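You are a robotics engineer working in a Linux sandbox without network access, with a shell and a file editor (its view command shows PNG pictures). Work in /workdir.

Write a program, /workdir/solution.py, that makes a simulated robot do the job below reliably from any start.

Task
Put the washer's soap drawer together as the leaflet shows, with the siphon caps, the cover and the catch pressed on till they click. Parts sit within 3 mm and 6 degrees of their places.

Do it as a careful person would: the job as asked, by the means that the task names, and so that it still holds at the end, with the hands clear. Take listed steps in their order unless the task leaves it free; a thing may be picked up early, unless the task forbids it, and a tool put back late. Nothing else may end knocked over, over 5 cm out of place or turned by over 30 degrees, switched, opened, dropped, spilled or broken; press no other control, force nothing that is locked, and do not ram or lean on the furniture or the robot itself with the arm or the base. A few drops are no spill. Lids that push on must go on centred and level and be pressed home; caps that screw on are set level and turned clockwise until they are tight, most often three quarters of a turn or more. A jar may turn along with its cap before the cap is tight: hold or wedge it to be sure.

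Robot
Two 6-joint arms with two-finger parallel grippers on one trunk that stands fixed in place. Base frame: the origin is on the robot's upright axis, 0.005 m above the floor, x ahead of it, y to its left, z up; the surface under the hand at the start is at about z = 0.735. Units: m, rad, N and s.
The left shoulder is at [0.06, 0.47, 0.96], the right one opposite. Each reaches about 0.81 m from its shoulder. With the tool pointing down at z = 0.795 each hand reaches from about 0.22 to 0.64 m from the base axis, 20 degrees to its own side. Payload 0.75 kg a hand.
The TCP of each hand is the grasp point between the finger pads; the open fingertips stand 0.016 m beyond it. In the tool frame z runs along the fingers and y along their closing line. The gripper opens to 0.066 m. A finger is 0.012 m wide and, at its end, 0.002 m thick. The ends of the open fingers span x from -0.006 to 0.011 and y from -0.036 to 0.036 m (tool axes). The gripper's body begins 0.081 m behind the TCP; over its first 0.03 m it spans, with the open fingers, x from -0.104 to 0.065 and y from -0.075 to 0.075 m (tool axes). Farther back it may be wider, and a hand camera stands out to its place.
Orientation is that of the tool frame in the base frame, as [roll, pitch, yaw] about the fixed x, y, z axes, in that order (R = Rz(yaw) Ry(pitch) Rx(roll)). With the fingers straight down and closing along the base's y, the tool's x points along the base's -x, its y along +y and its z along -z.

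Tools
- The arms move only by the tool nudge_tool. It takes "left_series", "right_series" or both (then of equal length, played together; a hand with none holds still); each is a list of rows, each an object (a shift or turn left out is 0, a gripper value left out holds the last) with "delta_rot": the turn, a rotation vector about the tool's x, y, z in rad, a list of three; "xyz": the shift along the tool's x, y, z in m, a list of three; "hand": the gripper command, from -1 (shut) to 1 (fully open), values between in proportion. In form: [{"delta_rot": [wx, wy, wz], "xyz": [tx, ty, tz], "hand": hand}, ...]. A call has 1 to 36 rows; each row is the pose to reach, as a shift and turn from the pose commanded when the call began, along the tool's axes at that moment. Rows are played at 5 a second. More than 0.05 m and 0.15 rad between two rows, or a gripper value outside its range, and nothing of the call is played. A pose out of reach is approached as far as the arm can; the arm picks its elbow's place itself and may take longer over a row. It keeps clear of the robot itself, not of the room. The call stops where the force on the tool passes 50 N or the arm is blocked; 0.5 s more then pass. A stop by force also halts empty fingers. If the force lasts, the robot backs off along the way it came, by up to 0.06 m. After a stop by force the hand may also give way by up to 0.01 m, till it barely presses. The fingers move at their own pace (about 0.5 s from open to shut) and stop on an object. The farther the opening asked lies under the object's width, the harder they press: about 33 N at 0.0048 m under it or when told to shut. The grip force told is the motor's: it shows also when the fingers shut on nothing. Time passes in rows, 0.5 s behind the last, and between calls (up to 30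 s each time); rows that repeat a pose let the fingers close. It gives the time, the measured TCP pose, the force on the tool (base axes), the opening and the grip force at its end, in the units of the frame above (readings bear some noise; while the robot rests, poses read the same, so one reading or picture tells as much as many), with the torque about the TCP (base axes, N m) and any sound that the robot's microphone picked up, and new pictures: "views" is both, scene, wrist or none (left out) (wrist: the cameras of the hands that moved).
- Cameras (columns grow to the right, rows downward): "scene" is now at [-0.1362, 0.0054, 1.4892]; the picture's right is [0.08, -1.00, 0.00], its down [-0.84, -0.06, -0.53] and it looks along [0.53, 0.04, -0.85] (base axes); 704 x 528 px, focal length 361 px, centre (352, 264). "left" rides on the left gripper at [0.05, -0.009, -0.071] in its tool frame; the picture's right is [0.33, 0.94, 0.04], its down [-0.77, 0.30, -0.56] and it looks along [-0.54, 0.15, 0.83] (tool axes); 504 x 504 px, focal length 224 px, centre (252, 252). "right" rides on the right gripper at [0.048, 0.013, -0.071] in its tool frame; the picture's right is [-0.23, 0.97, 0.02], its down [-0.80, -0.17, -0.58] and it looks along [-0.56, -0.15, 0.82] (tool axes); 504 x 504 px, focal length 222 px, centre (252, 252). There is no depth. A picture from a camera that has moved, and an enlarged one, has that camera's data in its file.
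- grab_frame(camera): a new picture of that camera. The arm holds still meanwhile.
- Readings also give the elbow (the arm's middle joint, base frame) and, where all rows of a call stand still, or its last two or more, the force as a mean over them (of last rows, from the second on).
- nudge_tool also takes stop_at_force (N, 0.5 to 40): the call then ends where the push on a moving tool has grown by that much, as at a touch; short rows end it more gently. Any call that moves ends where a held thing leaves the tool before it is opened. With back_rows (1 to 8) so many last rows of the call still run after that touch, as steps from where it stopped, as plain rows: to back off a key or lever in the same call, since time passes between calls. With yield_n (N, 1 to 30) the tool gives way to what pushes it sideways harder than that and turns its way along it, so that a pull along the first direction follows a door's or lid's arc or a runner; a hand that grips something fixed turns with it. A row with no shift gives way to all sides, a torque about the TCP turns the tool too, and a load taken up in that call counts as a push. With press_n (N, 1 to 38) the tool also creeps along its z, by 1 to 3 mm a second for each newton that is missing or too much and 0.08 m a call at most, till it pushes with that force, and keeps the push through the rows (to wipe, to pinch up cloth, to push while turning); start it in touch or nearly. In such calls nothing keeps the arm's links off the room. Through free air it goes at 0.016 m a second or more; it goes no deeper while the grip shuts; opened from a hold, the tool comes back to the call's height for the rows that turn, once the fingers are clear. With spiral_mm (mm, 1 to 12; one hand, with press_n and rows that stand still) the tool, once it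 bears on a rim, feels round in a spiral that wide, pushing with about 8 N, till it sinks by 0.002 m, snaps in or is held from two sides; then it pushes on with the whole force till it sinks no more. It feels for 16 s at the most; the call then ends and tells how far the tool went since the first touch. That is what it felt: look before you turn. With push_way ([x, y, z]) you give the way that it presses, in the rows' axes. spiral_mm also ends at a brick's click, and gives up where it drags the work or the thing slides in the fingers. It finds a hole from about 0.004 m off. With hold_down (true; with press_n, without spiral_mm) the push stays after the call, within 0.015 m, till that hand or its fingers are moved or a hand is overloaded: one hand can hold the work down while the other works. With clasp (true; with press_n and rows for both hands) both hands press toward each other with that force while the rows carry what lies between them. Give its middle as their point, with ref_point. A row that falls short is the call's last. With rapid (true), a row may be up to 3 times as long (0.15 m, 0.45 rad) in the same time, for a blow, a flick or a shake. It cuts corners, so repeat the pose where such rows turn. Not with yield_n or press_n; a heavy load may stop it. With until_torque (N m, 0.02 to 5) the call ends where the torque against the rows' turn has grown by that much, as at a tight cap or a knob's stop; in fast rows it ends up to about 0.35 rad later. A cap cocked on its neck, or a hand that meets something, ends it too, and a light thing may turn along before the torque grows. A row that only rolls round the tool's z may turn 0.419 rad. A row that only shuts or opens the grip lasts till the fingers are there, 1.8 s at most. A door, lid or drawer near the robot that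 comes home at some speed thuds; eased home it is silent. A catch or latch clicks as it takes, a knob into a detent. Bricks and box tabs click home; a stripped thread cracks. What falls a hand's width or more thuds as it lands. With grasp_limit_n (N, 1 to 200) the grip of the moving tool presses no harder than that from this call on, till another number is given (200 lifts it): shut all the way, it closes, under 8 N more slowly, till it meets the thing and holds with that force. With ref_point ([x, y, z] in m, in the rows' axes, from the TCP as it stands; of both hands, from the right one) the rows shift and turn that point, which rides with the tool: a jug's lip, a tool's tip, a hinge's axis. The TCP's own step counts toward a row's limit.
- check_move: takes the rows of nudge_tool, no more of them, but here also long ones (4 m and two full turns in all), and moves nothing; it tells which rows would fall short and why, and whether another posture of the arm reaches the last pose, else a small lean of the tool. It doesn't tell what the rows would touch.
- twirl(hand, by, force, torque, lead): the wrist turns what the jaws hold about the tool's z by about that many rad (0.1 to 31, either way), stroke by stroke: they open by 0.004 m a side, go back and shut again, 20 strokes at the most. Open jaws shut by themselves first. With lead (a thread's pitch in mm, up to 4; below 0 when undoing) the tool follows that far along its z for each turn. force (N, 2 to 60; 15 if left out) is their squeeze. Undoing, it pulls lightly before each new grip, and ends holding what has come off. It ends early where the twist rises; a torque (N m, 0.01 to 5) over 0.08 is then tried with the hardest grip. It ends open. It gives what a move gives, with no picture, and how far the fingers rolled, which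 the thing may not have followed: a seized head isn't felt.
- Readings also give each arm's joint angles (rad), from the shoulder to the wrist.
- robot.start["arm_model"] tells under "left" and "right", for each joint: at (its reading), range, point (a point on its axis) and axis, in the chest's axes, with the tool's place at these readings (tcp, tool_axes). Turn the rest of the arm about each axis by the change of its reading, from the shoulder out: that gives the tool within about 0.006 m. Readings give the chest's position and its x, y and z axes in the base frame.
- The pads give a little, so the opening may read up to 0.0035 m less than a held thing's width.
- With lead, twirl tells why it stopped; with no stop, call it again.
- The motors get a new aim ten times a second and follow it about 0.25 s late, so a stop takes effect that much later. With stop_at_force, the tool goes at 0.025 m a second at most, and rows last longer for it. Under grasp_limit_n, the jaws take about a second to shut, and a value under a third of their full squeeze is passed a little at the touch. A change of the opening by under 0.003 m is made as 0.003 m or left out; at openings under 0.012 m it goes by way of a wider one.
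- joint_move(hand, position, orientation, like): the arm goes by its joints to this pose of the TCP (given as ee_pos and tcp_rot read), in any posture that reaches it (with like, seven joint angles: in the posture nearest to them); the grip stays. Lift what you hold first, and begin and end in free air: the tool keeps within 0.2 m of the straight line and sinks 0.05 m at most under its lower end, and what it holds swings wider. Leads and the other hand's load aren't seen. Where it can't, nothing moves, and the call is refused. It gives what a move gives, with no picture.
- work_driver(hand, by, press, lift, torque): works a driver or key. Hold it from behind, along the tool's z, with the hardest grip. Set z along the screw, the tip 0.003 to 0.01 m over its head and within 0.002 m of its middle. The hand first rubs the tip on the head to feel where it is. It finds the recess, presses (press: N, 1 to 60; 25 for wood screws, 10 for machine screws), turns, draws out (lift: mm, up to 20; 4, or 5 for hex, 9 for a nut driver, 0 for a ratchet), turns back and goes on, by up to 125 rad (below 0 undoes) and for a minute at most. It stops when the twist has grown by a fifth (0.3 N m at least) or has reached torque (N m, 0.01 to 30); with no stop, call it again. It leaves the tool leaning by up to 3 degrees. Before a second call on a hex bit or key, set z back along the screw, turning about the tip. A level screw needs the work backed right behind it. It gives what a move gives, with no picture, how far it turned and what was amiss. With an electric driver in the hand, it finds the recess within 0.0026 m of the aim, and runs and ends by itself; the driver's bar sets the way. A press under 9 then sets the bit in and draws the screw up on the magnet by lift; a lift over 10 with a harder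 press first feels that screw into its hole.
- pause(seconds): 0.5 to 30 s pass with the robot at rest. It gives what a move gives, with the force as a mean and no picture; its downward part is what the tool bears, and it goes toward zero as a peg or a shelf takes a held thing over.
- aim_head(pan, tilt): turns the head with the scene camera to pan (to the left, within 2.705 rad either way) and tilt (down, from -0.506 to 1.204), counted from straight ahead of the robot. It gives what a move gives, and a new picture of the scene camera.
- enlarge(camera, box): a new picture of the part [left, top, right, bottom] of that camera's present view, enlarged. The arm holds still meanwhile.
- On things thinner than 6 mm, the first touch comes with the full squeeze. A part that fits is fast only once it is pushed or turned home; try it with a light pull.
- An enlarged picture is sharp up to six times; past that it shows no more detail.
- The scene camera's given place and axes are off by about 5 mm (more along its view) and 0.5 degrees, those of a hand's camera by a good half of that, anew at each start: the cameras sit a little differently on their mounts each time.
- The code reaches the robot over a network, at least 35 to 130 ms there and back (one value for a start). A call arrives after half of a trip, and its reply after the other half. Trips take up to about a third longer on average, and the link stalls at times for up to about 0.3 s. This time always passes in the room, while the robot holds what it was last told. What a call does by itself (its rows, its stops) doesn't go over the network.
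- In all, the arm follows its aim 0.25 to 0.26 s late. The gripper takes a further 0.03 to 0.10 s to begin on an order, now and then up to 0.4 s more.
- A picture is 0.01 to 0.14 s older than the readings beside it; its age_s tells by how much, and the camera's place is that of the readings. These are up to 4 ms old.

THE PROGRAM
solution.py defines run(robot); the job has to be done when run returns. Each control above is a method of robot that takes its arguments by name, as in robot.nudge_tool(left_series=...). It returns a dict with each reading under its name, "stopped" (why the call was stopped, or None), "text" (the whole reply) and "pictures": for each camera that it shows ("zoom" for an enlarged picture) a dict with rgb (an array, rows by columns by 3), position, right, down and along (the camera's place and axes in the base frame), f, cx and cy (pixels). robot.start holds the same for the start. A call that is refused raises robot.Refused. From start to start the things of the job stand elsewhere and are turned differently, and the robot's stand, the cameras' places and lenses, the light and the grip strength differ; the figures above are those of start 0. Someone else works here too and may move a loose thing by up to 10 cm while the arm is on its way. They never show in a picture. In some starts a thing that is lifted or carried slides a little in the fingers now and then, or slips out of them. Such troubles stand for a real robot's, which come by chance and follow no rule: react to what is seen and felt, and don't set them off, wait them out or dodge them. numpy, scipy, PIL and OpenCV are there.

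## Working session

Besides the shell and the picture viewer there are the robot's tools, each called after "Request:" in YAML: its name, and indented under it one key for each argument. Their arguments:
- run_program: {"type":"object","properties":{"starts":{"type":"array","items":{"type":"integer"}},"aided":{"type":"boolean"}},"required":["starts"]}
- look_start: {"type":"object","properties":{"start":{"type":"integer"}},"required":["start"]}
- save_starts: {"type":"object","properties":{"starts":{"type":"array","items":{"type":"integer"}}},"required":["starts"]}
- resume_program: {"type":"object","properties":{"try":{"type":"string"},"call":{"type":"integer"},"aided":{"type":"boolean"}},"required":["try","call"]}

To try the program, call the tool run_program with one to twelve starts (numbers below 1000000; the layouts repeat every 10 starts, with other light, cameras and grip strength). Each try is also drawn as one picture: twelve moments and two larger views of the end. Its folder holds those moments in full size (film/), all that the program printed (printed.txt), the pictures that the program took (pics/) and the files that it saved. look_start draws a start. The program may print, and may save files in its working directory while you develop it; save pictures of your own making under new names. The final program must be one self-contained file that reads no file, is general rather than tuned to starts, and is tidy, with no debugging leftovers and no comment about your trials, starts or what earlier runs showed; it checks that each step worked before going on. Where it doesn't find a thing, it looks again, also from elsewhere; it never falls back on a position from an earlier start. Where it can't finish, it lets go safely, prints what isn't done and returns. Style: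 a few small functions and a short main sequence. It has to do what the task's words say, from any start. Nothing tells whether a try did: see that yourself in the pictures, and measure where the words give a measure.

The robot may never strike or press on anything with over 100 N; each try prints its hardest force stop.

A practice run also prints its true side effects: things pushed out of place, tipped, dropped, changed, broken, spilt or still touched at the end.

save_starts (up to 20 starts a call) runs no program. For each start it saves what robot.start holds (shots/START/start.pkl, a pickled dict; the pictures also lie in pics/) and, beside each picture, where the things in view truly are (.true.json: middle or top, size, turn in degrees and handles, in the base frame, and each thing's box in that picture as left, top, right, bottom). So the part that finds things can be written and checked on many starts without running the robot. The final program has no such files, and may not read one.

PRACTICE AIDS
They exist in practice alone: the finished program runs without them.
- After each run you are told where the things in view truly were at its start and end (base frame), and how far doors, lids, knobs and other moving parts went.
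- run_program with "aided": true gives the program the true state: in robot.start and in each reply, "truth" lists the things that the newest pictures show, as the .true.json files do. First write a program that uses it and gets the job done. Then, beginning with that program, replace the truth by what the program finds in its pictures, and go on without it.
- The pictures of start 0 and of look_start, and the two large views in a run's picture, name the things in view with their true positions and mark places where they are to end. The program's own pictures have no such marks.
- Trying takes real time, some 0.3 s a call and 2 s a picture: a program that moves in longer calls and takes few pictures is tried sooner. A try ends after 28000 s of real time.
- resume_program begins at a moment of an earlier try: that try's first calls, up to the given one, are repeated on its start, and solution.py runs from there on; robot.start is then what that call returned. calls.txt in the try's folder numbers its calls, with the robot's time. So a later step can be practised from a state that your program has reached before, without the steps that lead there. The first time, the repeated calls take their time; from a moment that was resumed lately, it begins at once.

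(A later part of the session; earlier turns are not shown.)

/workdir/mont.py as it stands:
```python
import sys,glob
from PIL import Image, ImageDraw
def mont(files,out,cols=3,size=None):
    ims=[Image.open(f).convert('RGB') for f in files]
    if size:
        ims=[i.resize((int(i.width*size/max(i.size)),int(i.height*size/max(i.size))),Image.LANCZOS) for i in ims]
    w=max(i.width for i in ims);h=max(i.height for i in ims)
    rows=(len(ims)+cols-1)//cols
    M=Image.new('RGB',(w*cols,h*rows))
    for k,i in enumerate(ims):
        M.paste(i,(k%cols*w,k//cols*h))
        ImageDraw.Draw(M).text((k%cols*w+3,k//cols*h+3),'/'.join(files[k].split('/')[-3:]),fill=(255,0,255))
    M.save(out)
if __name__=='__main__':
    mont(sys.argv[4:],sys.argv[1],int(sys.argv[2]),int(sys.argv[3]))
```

```bash
cd /workdir && ls -la . src dev runs && cat src/a_geom.py
```

```text
.:
total 44
drwxr-xr-x  8 agent agent 4096 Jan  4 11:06 .
drwxr-xr-x 22 root  root  4096 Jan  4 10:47 ..
drwxr-xr-x  2 agent agent 4096 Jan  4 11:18 dev
-rw-r--r--  1 agent agent  691 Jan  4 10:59 mont.py
drwxr-xr-x  2 agent agent 4096 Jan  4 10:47 pics
drwxr-xr-x 27 agent agent 4096 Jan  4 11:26 runs
drwxr-xr-x 22 agent agent 4096 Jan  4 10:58 shots
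-rw-r--r--  1 agent agent 4844 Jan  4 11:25 solution.py
drwxr-xr-x  2 agent agent 4096 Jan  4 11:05 src
drwxr-xr-x  3 agent agent 4096 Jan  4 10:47 start0

dev:
total 44
drwxr-xr-x 2 agent agent  4096 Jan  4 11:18 .
drwxr-xr-x 8 agent agent  4096 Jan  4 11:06 ..
-rw-r--r-- 1 agent agent  2630 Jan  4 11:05 ba.py
-rw-r--r-- 1 agent agent  3826 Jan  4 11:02 base0.py
-rw-r--r-- 1 agent agent 22793 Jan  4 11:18 kin.pkl
-rw-r--r-- 1 agent agent  3263 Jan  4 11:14 models0.py

runs:
total 108
drwxr-xr-x 27 agent agent 4096 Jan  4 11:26 .
drwxr-xr-x  8 agent agent 4096 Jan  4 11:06 ..
drwxr-xr-x  4 agent agent 4096 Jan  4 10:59 002_start0
drwxr-xr-x  4 agent agent 4096 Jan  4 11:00 003_start1
drwxr-xr-x  4 agent agent 4096 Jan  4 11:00 003_start10
drwxr-xr-x  4 agent agent 4096 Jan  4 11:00 003_start14
drwxr-xr-x  4 agent agent 4096 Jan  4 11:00 003_start17
drwxr-xr-x  4 agent agent 4096 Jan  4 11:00 003_start2
drwxr-xr-x  4 agent agent 4096 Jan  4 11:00 003_start3
drwxr-xr-x  4 agent agent 4096 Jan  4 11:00 003_start4
drwxr-xr-x  4 agent agent 4096 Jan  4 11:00 003_start5
drwxr-xr-x  4 agent agent 4096 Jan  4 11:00 003_start6
drwxr-xr-x  4 agent agent 4096 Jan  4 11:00 003_start7
drwxr-xr-x  4 agent agent 4096 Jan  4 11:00 003_start8
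drwxr-xr-x  4 agent agent 4096 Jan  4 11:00 003_start9
drwxr-xr-x  4 agent agent 4096 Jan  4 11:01 004_start0
drwxr-xr-x  4 agent agent 4096 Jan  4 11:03 005_start0
drwxr-xr-x  4 agent agent 4096 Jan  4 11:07 006_start0
drwxr-xr-x  4 agent agent 4096 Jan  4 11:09 006_start25
drwxr-xr-x  4 agent agent 4096 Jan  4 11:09 006_start4
drwxr-xr-x  4 agent agent 4096 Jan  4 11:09 006_start9
drwxr-xr-x  4 agent agent 4096 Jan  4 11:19 007_start0
drwxr-xr-x  4 agent agent 4096 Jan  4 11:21 007_start25
drwxr-xr-x  4 agent agent 4096 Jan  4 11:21 007_start9
drwxr-xr-x  4 agent agent 4096 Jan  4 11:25 008_start25
drwxr-xr-x  4 agent agent 4096 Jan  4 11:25 008_start9
drwxr-xr-x  4 agent agent 4096 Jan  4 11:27 009_start9

src:
total 24
drwxr-xr-x 2 agent agent 4096 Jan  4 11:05 .
drwxr-xr-x 8 agent agent 4096 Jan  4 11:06 ..
-rw-r--r-- 1 agent agent 5618 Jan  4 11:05 a_geom.py
-rw-r--r-- 1 agent agent 5565 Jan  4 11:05 c_fit.py
"""Assembles the washer's soap drawer with two arms, guided by the hand cameras."""
import itertools

import cv2
import numpy as np
from scipy.optimize import least_squares
from scipy.spatial import ConvexHull
from scipy.spatial.transform import Rotation

MM, DEG = 0.001, np.pi / 180
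X, Y, Z = np.eye(3)
inv, norm = np.linalg.inv, np.linalg.norm


# ---------------------------------------------------------------- geometry

def unit(v):
    return v / (norm(v, axis=-1, keepdims=True) + 1e-12)


def pose(place=(0, 0, 0), turn=(0, 0, 0)):
    """A 4 x 4 pose from a place and a rotation vector or matrix."""
    T = np.eye(4)
    turn = np.asarray(turn, float)
    T[:3, :3] = turn if turn.ndim == 2 else cv2.Rodrigues(turn)[0]
    T[:3, 3] = place
    return T


def turned(axis, angle):
    return pose(turn=np.asarray(axis) * angle)


def turn_of(T):
    return Rotation.from_matrix(T[:3, :3]).as_rotvec()


def apply(T, points):
    return np.asarray(points) @ T[:3, :3].T + T[:3, 3]


def about(point, turn):
    return pose(point) @ pose(turn=turn) @ pose(-np.asarray(point))


def angle_between(a, b):
    return np.arccos(np.clip(unit(a) @ unit(b), -1, 1))


def swing(a, b):
    """The shortest rotation vector that takes direction a to direction b."""
    return unit(np.cross(a, b)) * angle_between(a, b)


def dots(a, b):
    return np.einsum('...i,...i', a, b)


class Solid:
    """A convex body: the hull of its corners, grown by a rounding radius (given in mm)."""

    def __init__(self, corners, radius=0.0):
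        self.corners, self.radius = np.asarray(corners, float) * MM, radius * MM
        hull = ConvexHull(self.corners)
        planes = np.unique(hull.equations.round(7), axis=0)
        self.normals, self.offsets = planes[:, :3], planes[:, 3] - self.radius
        self.edges = []
        for i, neighbours in enumerate(hull.neighbors):
            for j in neighbours[neighbours > i]:
                n1, n2 = hull.equations[i, :3], hull.equations[j, :3]
                if n1 @ n2 < 0.9999:
                    a, b = self.corners[np.intersect1d(hull.simplices[i], hull.simplices[j])]
                    self.edges.append((a, b, n1, n2))

    def distance(self, points):
        return (points @ self.normals.T + self.offsets).max(axis=-1)

    def crossing(self, eye, points):
        """Where each ray from the eye enters the body (1 at its point, inf if it misses)."""
        rate = (points - eye) @ self.normals.T + 1e-12
        t = -(self.normals @ eye + self.offsets) / rate
        enter, leave = np.where(rate < 0, t, 0).max(axis=1), np.where(rate > 0, t, np.inf).min(axis=1)
        return np.where(enter < leave, enter, np.inf)


def box(xs, ys, zs, radius=0.0):
    spans = [(min(s) + radius, max(s) - radius) for s in (xs, ys, zs)]
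    return Solid(list(itertools.product(*spans)), radius)


def rod(x, y, r, zs, radius=0.0, sides=48):
    angles = np.arange(sides) * 2 * np.pi / sides
    return Solid([(x + (r - radius) * np.cos(a), y + (r - radius) * np.sin(a), z)
                  for a in angles for z in (zs[0] + radius, zs[1] - radius)], radius)


class Shape:
    """A union of solids, with points strung along the edges that a camera can see."""

    def __init__(self, solids, tint=(0, 0, 0), step=2.0, holes=()):
        self.solids, self.tint = solids, np.array(tint, np.float32)
        rows = []
        for solid in [*solids, *holes]:
            mine = np.array([[*(a + (b - a) * t), *unit(b - a), *n1, *n2, solid.radius]
                             for a, b, n1, n2 in solid.edges
                             for n in [max(1, round(norm(b - a) / (step * MM)))]
                             for t in (np.arange(n) + 0.5) / n])
            if solid in holes:
                mine[:, [6, 7, 9, 10]] *= -1
                rows.append(mine[np.maximum(mine[:, 8], mine[:, 11]) > 0.9])
                continue
            skin = mine[:, :3] + solid.radius * unit(mine[:, 6:9] + mine[:, 9:12])
            gaps = [other.distance(skin) for other in solids if other is not solid]
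            rows.append(mine[np.min(gaps, axis=0) > 0.05 * MM] if gaps else mine)
        self.points, self.tangents, self.n1, self.n2, self.radii = np.split(np.vstack(rows), [3, 6, 9, 12], axis=1)
        self.low = np.min([s.corners.min(axis=0) - s.radius for s in solids], axis=0)
        self.high = np.max([s.corners.max(axis=0) + s.radius for s in solids], axis=0)
        self.middle = (self.low + self.high) / 2

    def distance(self, points):
        return np.min([s.distance(points) for s in self.solids], axis=0)

    def crossing(self, eye, points):
        return np.min([s.crossing(eye, points) for s in self.solids], axis=0)

    def edges_from(self, eye):
        """Visible edge points, their tangents and outward directions, and which lie on the outline."""
        f1, f2 = (dots(n, eye - self.points) > self.radii[:, 0] for n in (self.n1, self.n2))
        crease = f1 & f2 & (dots(self.n1, self.n2) < 0.5) & (self.radii[:, 0] < 0.3 * MM)
        keep = (f1 != f2) | crease
        points, tangents, radii = self.points[keep], self.tangents[keep], self.radii[keep]
        ridge = unit(self.n1 + self.n2)[keep]
        out = unit(np.cross(tangents, eye - points))
        out *= np.sign(dots(out, ridge) + 1e-9)[:, None]
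        points = points + radii * out
        lift = np.where(radii > 0, out * 0.75 * radii, 0) + ridge * 0.1 * MM
        seen = self.crossing(eye, points + lift) > 1
        outline = np.isinf(self.crossing(eye, points + lift + out * 0.5 * MM)) & ~crease[keep]
        return points[seen], tangents[seen], out[seen], outline[seen]
```

```bash
cd /workdir && cat src/c_fit.py && cat dev/base0.py
```

```text
# ---------------------------------------------------------------- fitting shapes to pictures

class Picture:
    """A picture with its lens and the camera's pose T."""

    def __init__(self, raw, T=None):
        self.rgb, self.f, self.centre = np.asarray(raw['rgb']), raw['f'], np.array([raw['cx'], raw['cy']]) - 0.5
        axes = Rotation.from_matrix(np.array([raw['right'], raw['down'], raw['along']]).T).as_matrix()
        self.T = pose(raw['position'], axes) if T is None else T
        self.size = np.array(self.rgb.shape[1::-1])
        self.smooth = cv2.GaussianBlur(self.rgb.astype(np.float32), (0, 0), 0.7)
        self.screens = []

    def project(self, points):
        local = apply(inv(self.T), points)
        return self.centre + self.f * local[..., :2] / np.maximum(local[..., 2:], 1e-3)

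    def rays(self, pixels):
        flat = (np.asarray(pixels) - self.centre) / self.f
        return np.concatenate([flat, np.ones_like(flat[..., :1])], axis=-1) @ self.T[:3, :3].T

    def on_level(self, pixels, z):
        rays = self.rays(pixels)
        return self.T[:3, 3] + rays * (z - self.T[2, 3]) / np.minimum(rays[..., 2:], -1e-3)

    def shows(self, points, screens=()):
        """Which points lie in the picture and not behind one of the (shape, pose) screens."""
        pixels = self.project(points)
        seen = ((pixels > 3) & (pixels < self.size - 4)).all(axis=1)
        for shape, T in [*self.screens, *screens]:
            back = inv(T)
            seen &= shape.crossing(apply(back, self.T[:3, 3]), apply(back, points)) > 1
        return seen

    def colours(self, pixels):
        return cv2.remap(self.smooth, pixels.astype(np.float32), None, cv2.INTER_LINEAR,
                         borderMode=cv2.BORDER_REPLICATE)


class EdgeMatch:
    """The picture's edges that lie within some pixels across each visible edge of a shape."""

    def __init__(self, pic, shape, T, span, screens):
        points, tangents, out, outline = shape.edges_from(apply(inv(T), pic.T[:3, 3]))
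        seen = pic.shows(apply(T, points), screens)
        self.pic, self.points, outline = pic, points[seen], outline[seen]
        self.pixels = pic.project(apply(T, self.points))
        along = unit(pic.project(apply(T, self.points + tangents[seen] * 1e-4)) - self.pixels)
        self.across = along[:, ::-1] * [1, -1]
        outward = pic.project(apply(T, self.points + out[seen] * 1e-4)) - self.pixels
        self.across *= np.sign(dots(self.across, outward) + 1e-12)[:, None]
        steps = np.arange(-span - 2, span + 3.0)
        self.places = self.strength = np.zeros((0, 1))
        if not seen.any():
            return
        line = self.pixels[:, None] + steps[:, None] * self.across[:, None]
        left, middle, right = (pic.colours(line + k * along[:, None]) for k in (-1.5, 0, 1.5))
        colour = (left + middle + right) / 3
        fall, sideways = (colour[:, :-2] - colour[:, 2:]) / 2, (left - right)[:, 1:-1] / 3
        slope = np.where(outline[:, None], fall @ shape.tint, norm(fall, axis=2) * 0.58)
        a, b, c = slope[:, :-2], slope[:, 1:-1], slope[:, 2:]
        peak = (b > a) & (b >= c) & (b > 1.5) & (norm(sideways, axis=2) < 0.5 * norm(fall, axis=2))[:, 1:-1]
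        strength = np.where(peak, b / (abs(b) + 8), 0)
        places = steps[2:-2] + np.where(peak, 0.5 * (a - c) / np.minimum(a - 2 * b + c, -1e-6), 0)
        best = np.argsort(-strength, axis=1)[:, :5]
        self.places, self.strength = (np.take_along_axis(v, best, axis=1) for v in (places, strength))

    def pull(self, T, pivot, width):
        """Per edge point: how it moves with the pose, how far off the picture's edge is, and its weight."""
        points = apply(T, self.points)
        pixels = self.pic.project(points)
        off = self.places - dots(pixels - self.pixels, self.across)[:, None]
        weights = self.strength ** 2 * np.exp(-0.5 * (off / width) ** 2)
        total = weights.sum(axis=1)
        depth = (points - self.pic.T[:3, 3]) @ self.pic.T[:3, 2]
        local = np.c_[self.pic.f * self.across, -dots(self.across, pixels - self.pic.centre)] / depth[:, None]
        shift = local @ self.pic.T[:3, :3].T
        return (np.c_[shift, np.cross(points - pivot, shift)],
                (weights * off).sum(axis=1) / (total + 1e-9), total / (total + 0.1))


class Fit:
    """Refines a shape's pose by its edges; doubt is the first pose's spread (shifts, then turns) about the pivot."""

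    def __init__(self, shape, T, pics, doubt, span=16, pivot=None, screens=()):
        pivot = apply(T, shape.middle) if pivot is None else pivot
        prior, moved = np.diag(1 / np.asarray(doubt, float) ** 2), np.zeros(6)
        spans = [s for s in (64, 45, 32, 22, 16, 11, 8, 5, 3, 3) if s <= span]
        for reach in spans:
            self.matches = [EdgeMatch(pic, shape, T, reach, screens) for pic in pics]
            for width in (reach / 2, reach / 2.5, reach / 3):
                J, off, weight = map(np.concatenate, zip(*(m.pull(T, pivot, width) for m in self.matches)))
                trust = weight / (0.5 + width) ** 2
                self.information = (J.T * trust) @ J + prior
                step = np.linalg.solve(self.information, J.T @ (trust * off) - prior @ moved)
                T = pose(step[:3]) @ about(pivot, step[3:]) @ T
                pivot, moved = pivot + step[:3], moved + step
        self.T, self.count = T, len(off)
        self.score = ((weight > 0.25) * np.exp(-0.5 * (off / 0.8) ** 2)).sum() / max(len(off), 30)
        self.surprise = np.sqrt(moved @ prior @ moved)


import numpy as np, pickle, json
from scipy.spatial.transform import Rotation as Ro
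np.set_printoptions(precision=4,suppress=True,linewidth=200)
def unit(v): v=np.array(v,float); return v/np.linalg.norm(v)
def pose(R=np.eye(3),p=(0,0,0)):
    T=np.eye(4);T[:3,:3]=R;T[:3,3]=p;return T
inv=np.linalg.inv
def rot(v): return Ro.from_rotvec(v).as_matrix()
def rv(R): return Ro.from_matrix(R[:3,:3]).as_rotvec()
def Rz(a): return rot([0,0,a])
def Ry(a): return rot([0,a,0])
def Rx(a): return rot([a,0,0])
SG={'left':-1,'right':1}
L1,L2,L3,A0=0.30585,0.3,0.1997,0.19595
def sh(h): return np.array([.06,-.47*SG[h],.96])
def fk(h,q):
    s=SG[h];B=Rz(s*q[0])
    w=sh(h)+B@(Ry(q[1]+A0)[:,2]*L1+Ry(q[1]+q[2])[:,2]*L2)
    R=B@Ry(q[1]+q[2])@Rz(s*q[3])@Ry(q[4])@Rz(s*q[5])
    return pose(R,w+R[:,2]*L3)
def ik(h,T):
    s=SG[h];w=T[:3,3]-T[:3,2]*L3-sh(h);az=np.arctan2(w[1],w[0]);d=np.linalg.norm(w)
    if d>0.598: return None
    e=np.arccos((d*d-L1*L1-L2*L2)/(2*L1*L2));a=np.arccos(w[2]/d)-np.arctan2(L2*np.sin(e),L1+L2*np.cos(e))
    M=(Rz(az)@Ry(a+e)).T@T[:3,:3]
    q=np.array([s*az,a-A0,e+A0,s*np.arctan2(M[1,2],M[0,2]),np.arccos(M[2,2]),s*np.arctan2(M[2,1],-M[2,0])])
    if q[4]>2.15 or q[4]<.25 or abs(q[5])>3 or abs(q[3])>2.2 or q[1]>1.2: return None
    return q
def camT(p): return pose(Ro.from_matrix(np.array([p['right'],p['down'],p['along']]).T).as_matrix(),p['position'])
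class Bot:
    def __init__(s,robot):
        s.robot=robot;s.r=robot.start;s.log=[];s.keep('start',{},s.r)
        s.cmd={h:s.T(h) for h in SG}
        s.cam={h:inv(s.T(h))@camT(s.r['pictures'][h]) for h in SG}
    def keep(s,n,k,r):
        d={a:b for a,b in r.items() if a!='pictures'};d['call']=n;d['args']=k
        d['pictures']=r.get('pictures',{});s.log.append(d)
    def call(s,n,**k):
        s.r={**s.r,'pictures':{},**getattr(s.robot,n)(**k)};s.keep(n,k,s.r);return s.r
    def save(s): pickle.dump(s.log,open('log.pkl','wb'))
    def T(s,h): return pose(Ro.from_euler('xyz',s.r[h+'_tcp_rot']).as_matrix(),s.r[h+'_ee_pos'])
    def q(s,h): return np.delete(s.r[h+'_joint angles'],2)
    def play(s,h,Ts,hand=None,**k):
        for i in range(0,len(Ts),36):
            rows=[]
            for T in Ts[i:i+36]:
                D=inv(s.cmd[h])@T;row={'xyz':D[:3,3].tolist(),'delta_rot':rv(D).tolist()}
                if hand is not None: row['hand']=hand
                rows.append(row)
            s.call('nudge_tool',**{h+'_series':rows},**k);s.cmd[h]=T
            if s.r['stopped']: print('STOP',s.r['stopped'])
    def goto(s,h,T,**k):
        q0=ik(h,s.cmd[h]);q1=ik(h,T)
        n=1
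        while True:
            Ts=[fk(h,q0+(q1-q0)*t) for t in np.linspace(0,1,n+1)]
            if all(np.linalg.norm(a[:3,3]-b[:3,3])<.04 and np.linalg.norm(rv(inv(a)@b))<.14 for a,b in zip(Ts,Ts[1:])):break
            n+=1
        s.play(h,Ts[1:]+[Ts[-1]],**k)
    def view_pose(s,h,X,az,el,dist,roll=0):
        for dr in (0,30,-30,60,-60,90,-90,180):
          for off in (20,10,0):
            T=s.view_pose1(h,X,az,el,dist,roll+dr,off)
            if ik(h,T) is not None and T[2,3]>.835: return T
        return T
    def view_pose1(s,h,X,az,el,dist,roll,off):
        """camera at azimuth/elevation from X; X lands above the fingers in the picture"""
        az,el=np.radians([az,el])
        d=-np.array([np.cos(az)*np.cos(el),np.sin(az)*np.cos(el),np.sin(el)])
        y=np.array([np.sin(az),-np.cos(az),0]);R=np.array([np.cross(y,d),y,d]).T@Rz(np.radians(roll))@Ry(np.radians(off))
        return pose(R,np.array(X)-d*dist-R@s.cam[h][:3,3])
    def zoom(s,h,X,rad,p):
        d=inv(camT(p))@np.r_[X,1];u=np.array([p['cx'],p['cy']])+p['f']*d[:2]/d[2];k=max(42,rad*p['f']/d[2]);k=min(k,250)
        u=np.clip(u,k,504-k)
        return s.call('enlarge',camera=h,box=[int(u[0]-k),int(u[1]-k),int(u[0]-k)+int(2*k),int(u[1]-k)+int(2*k)])
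```

```bash
cd /workdir && cat dev/models0.py dev/ba.py
```

```text
WHITE=(0,.5,.5)
def shell(p):
    W,L,H,t=p['W'],110,p['H'],p['t'];p={**p,'f0':-110,'f1':-110+t,'tf':t,'Hd':H,'Hf':H}
    S=[box((-W,W),(-L,L),(0,2.5)),box((-W,-W+t),(-L,L),(0,H)),box((W-t,W),(-L,L),(0,H)),box((-W,W),(L-t,L),(0,H)),box((-W,W),(-L,-L+p['tf']),(0,H)),
       box((p['d']-t/2,p['d']+t/2),(-L,L),(0,p['Hd'])),box((p['d'],W),(p['c']-t/2,p['c']+t/2),(0,p['Hc'])),
       Solid([(s*x,y,z) for s in(1,-1) for x,z in((p['F'],0),(p['F'],p['Hf']-p['ch']),(p['F']-p['cw'],p['Hf'])) for y in(p['f0'],p['f1'])])]
    S+=[rod(p['px'],y,p['pr'],(1,p['ph']),1.8,24) for y in(p['p1'],p['p2'])]
    S+=[box((p['rx']+s*p['r0'],p['rx']+s*p['r1']),(p['ry0'],p['ry1']),(p['rz0'],p['rz1'])) for s in(1,-1)]
    for g in (p['g1'],p['g2']):
        for xs in((-W+1,-W+t+p['gw']),(p['d']-t/2-p['gw'],p['d'])):
            for s in(1,-1):
                S.append(Solid([(x,g+s*y,z) for x in xs for y,z in((p['ga'],1),(p['gb'],1),(p['gb'],p['gh']),(p['gb']-1,p['gh']),(p['ga'],p['gh']-4))]))
    return Shape(S,WHITE,3)
P={}
P['shell']=dict(W=75,H=60,t=3,d=5,c=0,Hc=60,F=83,ch=5,cw=3,px=39.5,pr=4.4,ph=40,p1=-52,p2=52,rx=-34.5,r0=12,r1=14.6,ry0=103,ry1=113,rz0=42,rz1=62,g1=-30,g2=52,gw=5,ga=1.7,gb=4.7,gh=56)
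def cover(p):
    return Shape([box((-p['w'],p['w']),(-100,100),(p['z0'],p['z1'])),box((-p['hw'],p['hw']),(-p['hl'],p['hl']),(p['z1']-1.5,26),1.5)]+[box((s*p['l0'],s*p['l1']),(e*3,e*p['ll']),(0,p['z0']+.5)) for s in(1,-1) for e in (1,-1)],(-.7,0,.7),3,[rod(0,y,p['hr'],(p['z0'],p['z1']),0,32) for y in(p['h1'],p['h2'])])
P['cover']=dict(w=36,z0=8,z1=10,hw=5,hl=28,l0=30,l1=32,ll=98,hr=13.5,h1=75,h2=-75)
def front(p):
    return Shape([box((-100,100),(-p['t'],0),(0,p['H']),p['r']),box((-p['a'],p['a']),(-1,p['d']),(p['z0'],p['z1']))]+[b for s in(1,-1) for b in(box((s*p['b'],s*p['a']),(-1,p['d']),(0,p['z1'])),box((s*p['c'],s*p['a']),(p['e'],p['d']),(0,p['z1'])))],WHITE,3)
P['front']=dict(t=16,H=82,r=2.5,a=88,b=84,c=77,d=8,e=4.5,z0=58,z1=62)
def cap(p):
    return Shape([rod(0,0,p['r'],(0,43),p['b']),rod(0,0,p['R'],(p['z'],46),p['e'])],(-.7,0,.7),1)
P['cap']=dict(r=9,b=.4,R=13,z=42,e=1)
def catch(p):
    return Shape([box((-p['w'],p['w']),(-p['t'],p['t']),(p['z'],28),p['r'])]+[box((-p['w'],p['w']),(s*p['g'],s*p['t2']),(0,p['z2']),p['r2']) for s in(1,-1)],(.7,0,-.7),.8)
P['catch']=dict(w=11,t=6.5,z=14,r=2,g=2,t2=6.5,z2=14,r2=.8)
def gate(p):
    return Shape([box((-37,37),(-p['t'],p['t']),(0,p['H'])),box((-p['w'],p['w']),(-p['tt'],p['tt']),(p['z'],p['z1']),1.2)],(-.7,.7,0),1.5)
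P['gate']=dict(t=1.5,H=55,w=14,tt=4,z=54,z1=72)
def comb(p):
    return Shape([box((-37,37),(-p['t'],p['t']),(p['h'],p['H'])),box((-p['w'],p['w']),(-p['tt'],p['tt']),(p['z'],p['z1']),1.2)]+[box((s*a,s*b),(-p['t'],p['t']),(0,p['H'])) for s in(1,-1) for a,b in((p['a'],37),(p['b']-p['k'],p['b']+p['k']),(p['c']-p['k'],p['c']+p['k']))],(-.9,0,.55),1.5)
P['comb']=dict(t=1.5,H=55,w=14,tt=4,z=54,z1=72,h=40,a=27,b=18,c=6,k=3)
def board(p):
    return Shape([box((-95,95),(-p['w'],p['w']),(0,p['h']),1.5)]+[box((p['x0'],p['x1']),(y+s*p['a'],y+s*p['b']),(8,p['H']),1) for y in(p['y1'],p['y2']) for s in (1,-1)]+[rod(p['px'],y,4,(8,p['ph']),.8,24) for y in (p['p1'],p['p2'])],(.3,.7,0),3)
P['board']=dict(w=60,h=10,x0=-86,x1=6,a=2.5,b=9,H=26,y1=30,y2=-30,px=60,ph=26,p1=30,p2=-30)
import sys,pickle
exec(open('src/a_geom.py').read());exec(open('src/c_fit.py').read());exec(open('dev/models0.py').read())
from scipy.spatial import cKDTree
np.set_printoptions(precision=2,suppress=True,linewidth=200)
def draw(pic,fit,k=1):
    im=cv2.resize(pic.rgb,None,fx=k,fy=k,interpolation=cv2.INTER_CUBIC)
    m=[m for m in fit.matches if m.pic is pic][0]
    J,off,w=m.pull(fit.T,np.zeros(3),1)
    for u,o,ww in zip(pic.project(apply(fit.T,m.points)),off,w):
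        cv2.circle(im,tuple((((u+.5)*k-.5)*16).astype(int)),12,(0,200,0) if ww>.25 and abs(o)<1 else (255,0,0),-1,cv2.LINE_AA,4)
    return im[...,::-1]
def tile(ims,c):
    ims=list(ims)+[ims[0]*0]*(-len(ims)%c)
    return np.vstack([np.hstack(ims[i:i+c]) for i in range(0,len(ims),c)])
def bundle(fn,p,pics,Ts,its=5,sig=2.):
    keys=list(p);p0=dict(p)
    for it in range(its):
        S=fn(p);fits=[Fit(S,T,pc,[.02]*3+[.2]*3,8 if it<2 else 3) for T,pc in zip(Ts,pics)];Ts=[f.T for f in fits]
        Ss=[fn({**p,k:p[k]+.02}) for k in keys]
        rows=[];ys=[]
        for i,f in enumerate(fits):
          for pc in pics[i]:
            wd=[3,2,1.5,1,1,1,1,1][it]*max(1,pc.f/600)
            m=EdgeMatch(pc,S,f.T,int(3*wd),())
            if not len(m.points):continue
            J,off,w=m.pull(f.T,f.T[:3,3],wd)
            A=np.zeros((len(off),len(keys)+6*len(fits)));A[:,len(keys)+6*i:len(keys)+6*i+6]=J
            eye=apply(inv(f.T),pc.T[:3,3])
            for j,S2 in enumerate(Ss):
                q,tg=S2.edges_from(eye)[:2];d,ix=cKDTree(q).query(m.points)
                dp=q[ix]-m.points;dp-=tg[ix]*dots(dp,tg[ix])[:,None];dp[norm(dp,axis=1)>.05*MM]=0
                A[:,j]=dots(J[:,:3],dp@f.T[:3,:3].T)/.02
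            rows.append(A*np.sqrt(w)[:,None]);ys.append(off*np.sqrt(w))
        A=np.vstack(rows);y=np.concatenate(ys);H=A.T@A+1e-6*np.eye(A.shape[1]);g=A.T@y
        n=len(keys);H[:n,:n]+=np.eye(n)/sig**2;g[:n]-=np.array([p[k]-p0[k] for k in keys])/sig**2
        x=np.linalg.solve(H,g);sd=np.sqrt(np.diag(inv(H)))
        p={k:p[k]+x[j] for j,k in enumerate(keys)}
        Ts=[pose(x[n+6*i:n+6*i+3])@about(T[:3,3],x[n+6*i+3:n+6*i+6])@T for i,T in enumerate(Ts)]
    print(np.array([f.score for f in fits]));print(', '.join(f'{k}={p[k]:.2f}({sd[j]:.1f})' for j,k in enumerate(keys)))
    return p,fits
def search(S,T,pics,n=25,span=32,seed=0):
    rng=np.random.default_rng(seed);eye=pics[0].T[:3,3]
    fs=[Fit(S,about(eye,rng.normal(size=3)*2.5*DEG)@T,pics[:1],[.01]*3+[.06]*3,span,eye) for _ in range(n)]
    f=max(fs,key=lambda f:f.score)
    return Fit(S,f.T,pics,[.01]*3+[.06]*3,11,eye)
def scaled(s): return np.diag([s,s,s,1])
```

```bash
cd /workdir && ls runs/002_start0/pics runs/005_start0/pics | head -150; cat runs/002_start0/calls.txt | cut -c1-150 | head -50
```

```text
runs/002_start0/pics:
000_left.json
000_left.png
000_right.json
000_right.png
000_scene.json
000_scene.png
001_left.json
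001_left.png
001_right.json
001_right.png
001_scene.json
001_scene.png
002_zoom.json
002_zoom.png
003_zoom.json
003_zoom.png
004_zoom.json
004_zoom.png
005_zoom.json
005_zoom.png
006_zoom.json
006_zoom.png
007_zoom.json
007_zoom.png
008_zoom.json
008_zoom.png
009_zoom.json
009_zoom.png
010_zoom.json
010_zoom.png

runs/005_start0/pics:
000_left.json
000_left.png
000_right.json
000_right.png
000_scene.json
000_scene.png
004_left.json
004_left.png
005_zoom.json
005_zoom.png
007_left.json
007_left.png
008_zoom.json
008_zoom.png
010_left.json
010_left.png
011_zoom.json
011_zoom.png
014_left.json
014_left.png
015_zoom.json
015_zoom.png
017_left.json
017_left.png
018_zoom.json
018_zoom.png
020_left.json
020_left.png
021_zoom.json
021_zoom.png
025_left.json
025_left.png
026_zoom.json
026_zoom.png
028_left.json
028_left.png
029_zoom.json
029_zoom.png
032_left.json
032_left.png
033_zoom.json
033_zoom.png
035_left.json
035_left.png
036_zoom.json
036_zoom.png
039_left.json
039_left.png
040_zoom.json
040_zoom.png
042_left.json
042_left.png
043_zoom.json
043_zoom.png
046_left.json
046_left.png
047_zoom.json
047_zoom.png
049_left.json
049_left.png
050_zoom.json
050_zoom.png
053_left.json
053_left.png
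054_zoom.json
054_zoom.png
056_left.json
056_left.png
057_zoom.json
057_zoom.png
060_left.json
060_left.png
061_zoom.json
061_zoom.png
063_left.json
063_left.png
064_zoom.json
064_zoom.png
066_left.json
066_left.png
067_zoom.json
067_zoom.png
071_right.json
071_right.png
072_zoom.json
072_zoom.png
075_right.json
075_right.png
076_zoom.json
076_zoom.png
078_right.json
078_right.png
079_zoom.json
079_zoom.png
081_right.json
081_right.png
082_zoom.json
082_zoom.png
085_right.json
085_right.png
086_zoom.json
086_zoom.png
089_right.json
089_right.png
090_zoom.json
090_zoom.png
092_right.json
092_right.png
093_zoom.json
093_zoom.png
096_right.json
096_right.png
097_zoom.json
097_zoom.png
099_right.json
099_right.png
100_zoom.json
1 2.6 s nudge_tool
2 2.6 s enlarge
3 2.7 s enlarge
4 2.8 s enlarge
5 2.8 s enlarge
6 2.9 s enlarge
7 2.9 s enlarge
8 3.0 s enlarge
9 3.1 s enlarge
10 3.1 s enlarge
```

View /workdir/start0/pics/000_scene.png

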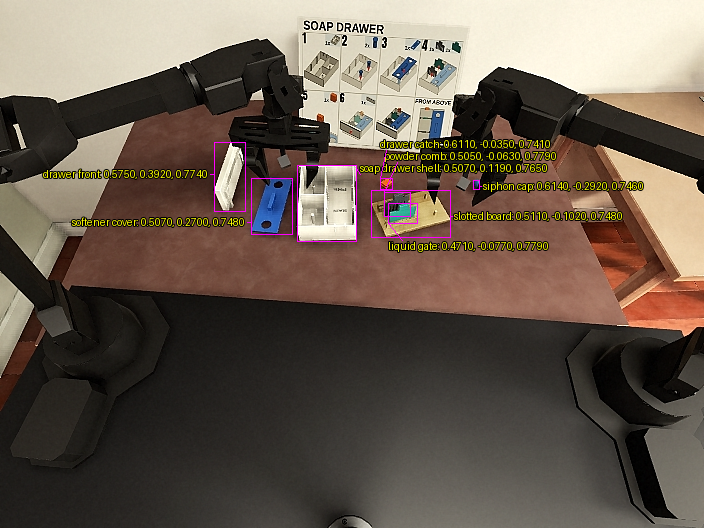

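```bash
cd /workdir && python mont.py /tmp/m.png 2 0 runs/002_start0/pics/00[3-6]_zoom.png && python -c "
import cv2;print(cv2.imread('/tmp/m.png').shape)"
```

```text
(1056, 1408, 3)
```

View /tmp/m.png

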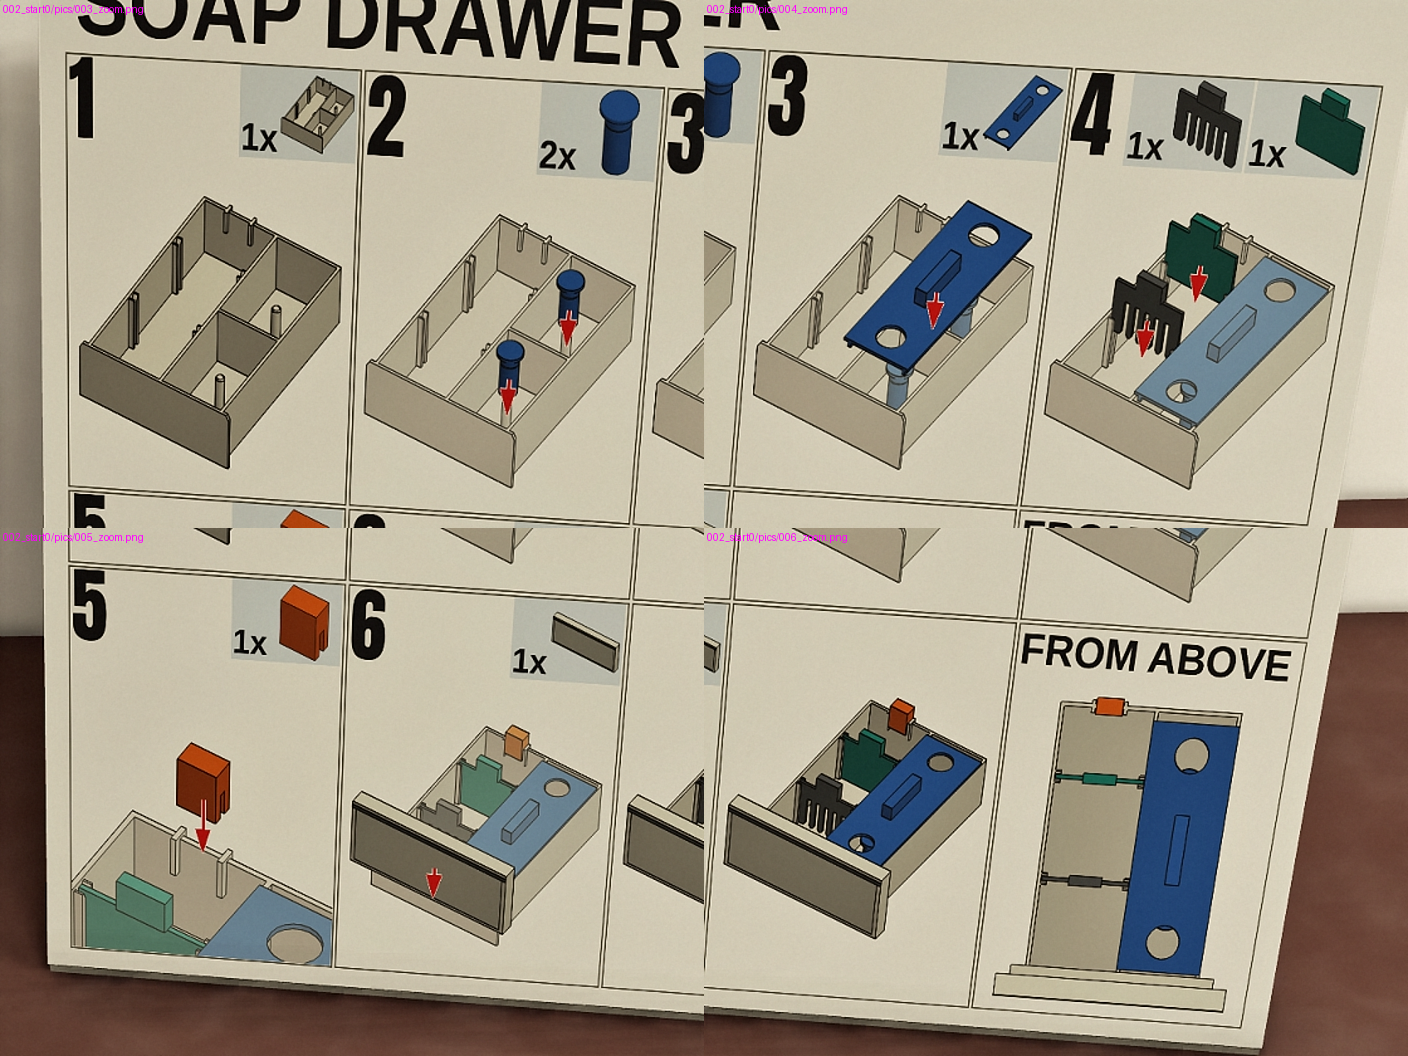

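```bash
cd /workdir && cat > /tmp/v.py <<'E'
import pickle,cv2,numpy as np,sys
L=pickle.load(open('runs/005_start0/log.pkl','rb'))
ims=[L[i+1]['pictures']['zoom']['rgb'][...,::-1] for i in map(int,sys.argv[2:])]
ims=[cv2.resize(i,(504,504)) for i in ims]
ims+= [ims[0]*0]*(-len(ims)%3)
cv2.imwrite(sys.argv[1],np.vstack([np.hstack(ims[i:i+3]) for i in range(0,len(ims),3)]))
E
python /tmp/v.py /tmp/a.png 34 37 40 43 46 49 52 55 58; python /tmp/v.py /tmp/b.png 62 65 68 71 74 77 80 83 86; python /tmp/v.py /tmp/c.png 89 92 95 98 101
```

```text
(no output)
```

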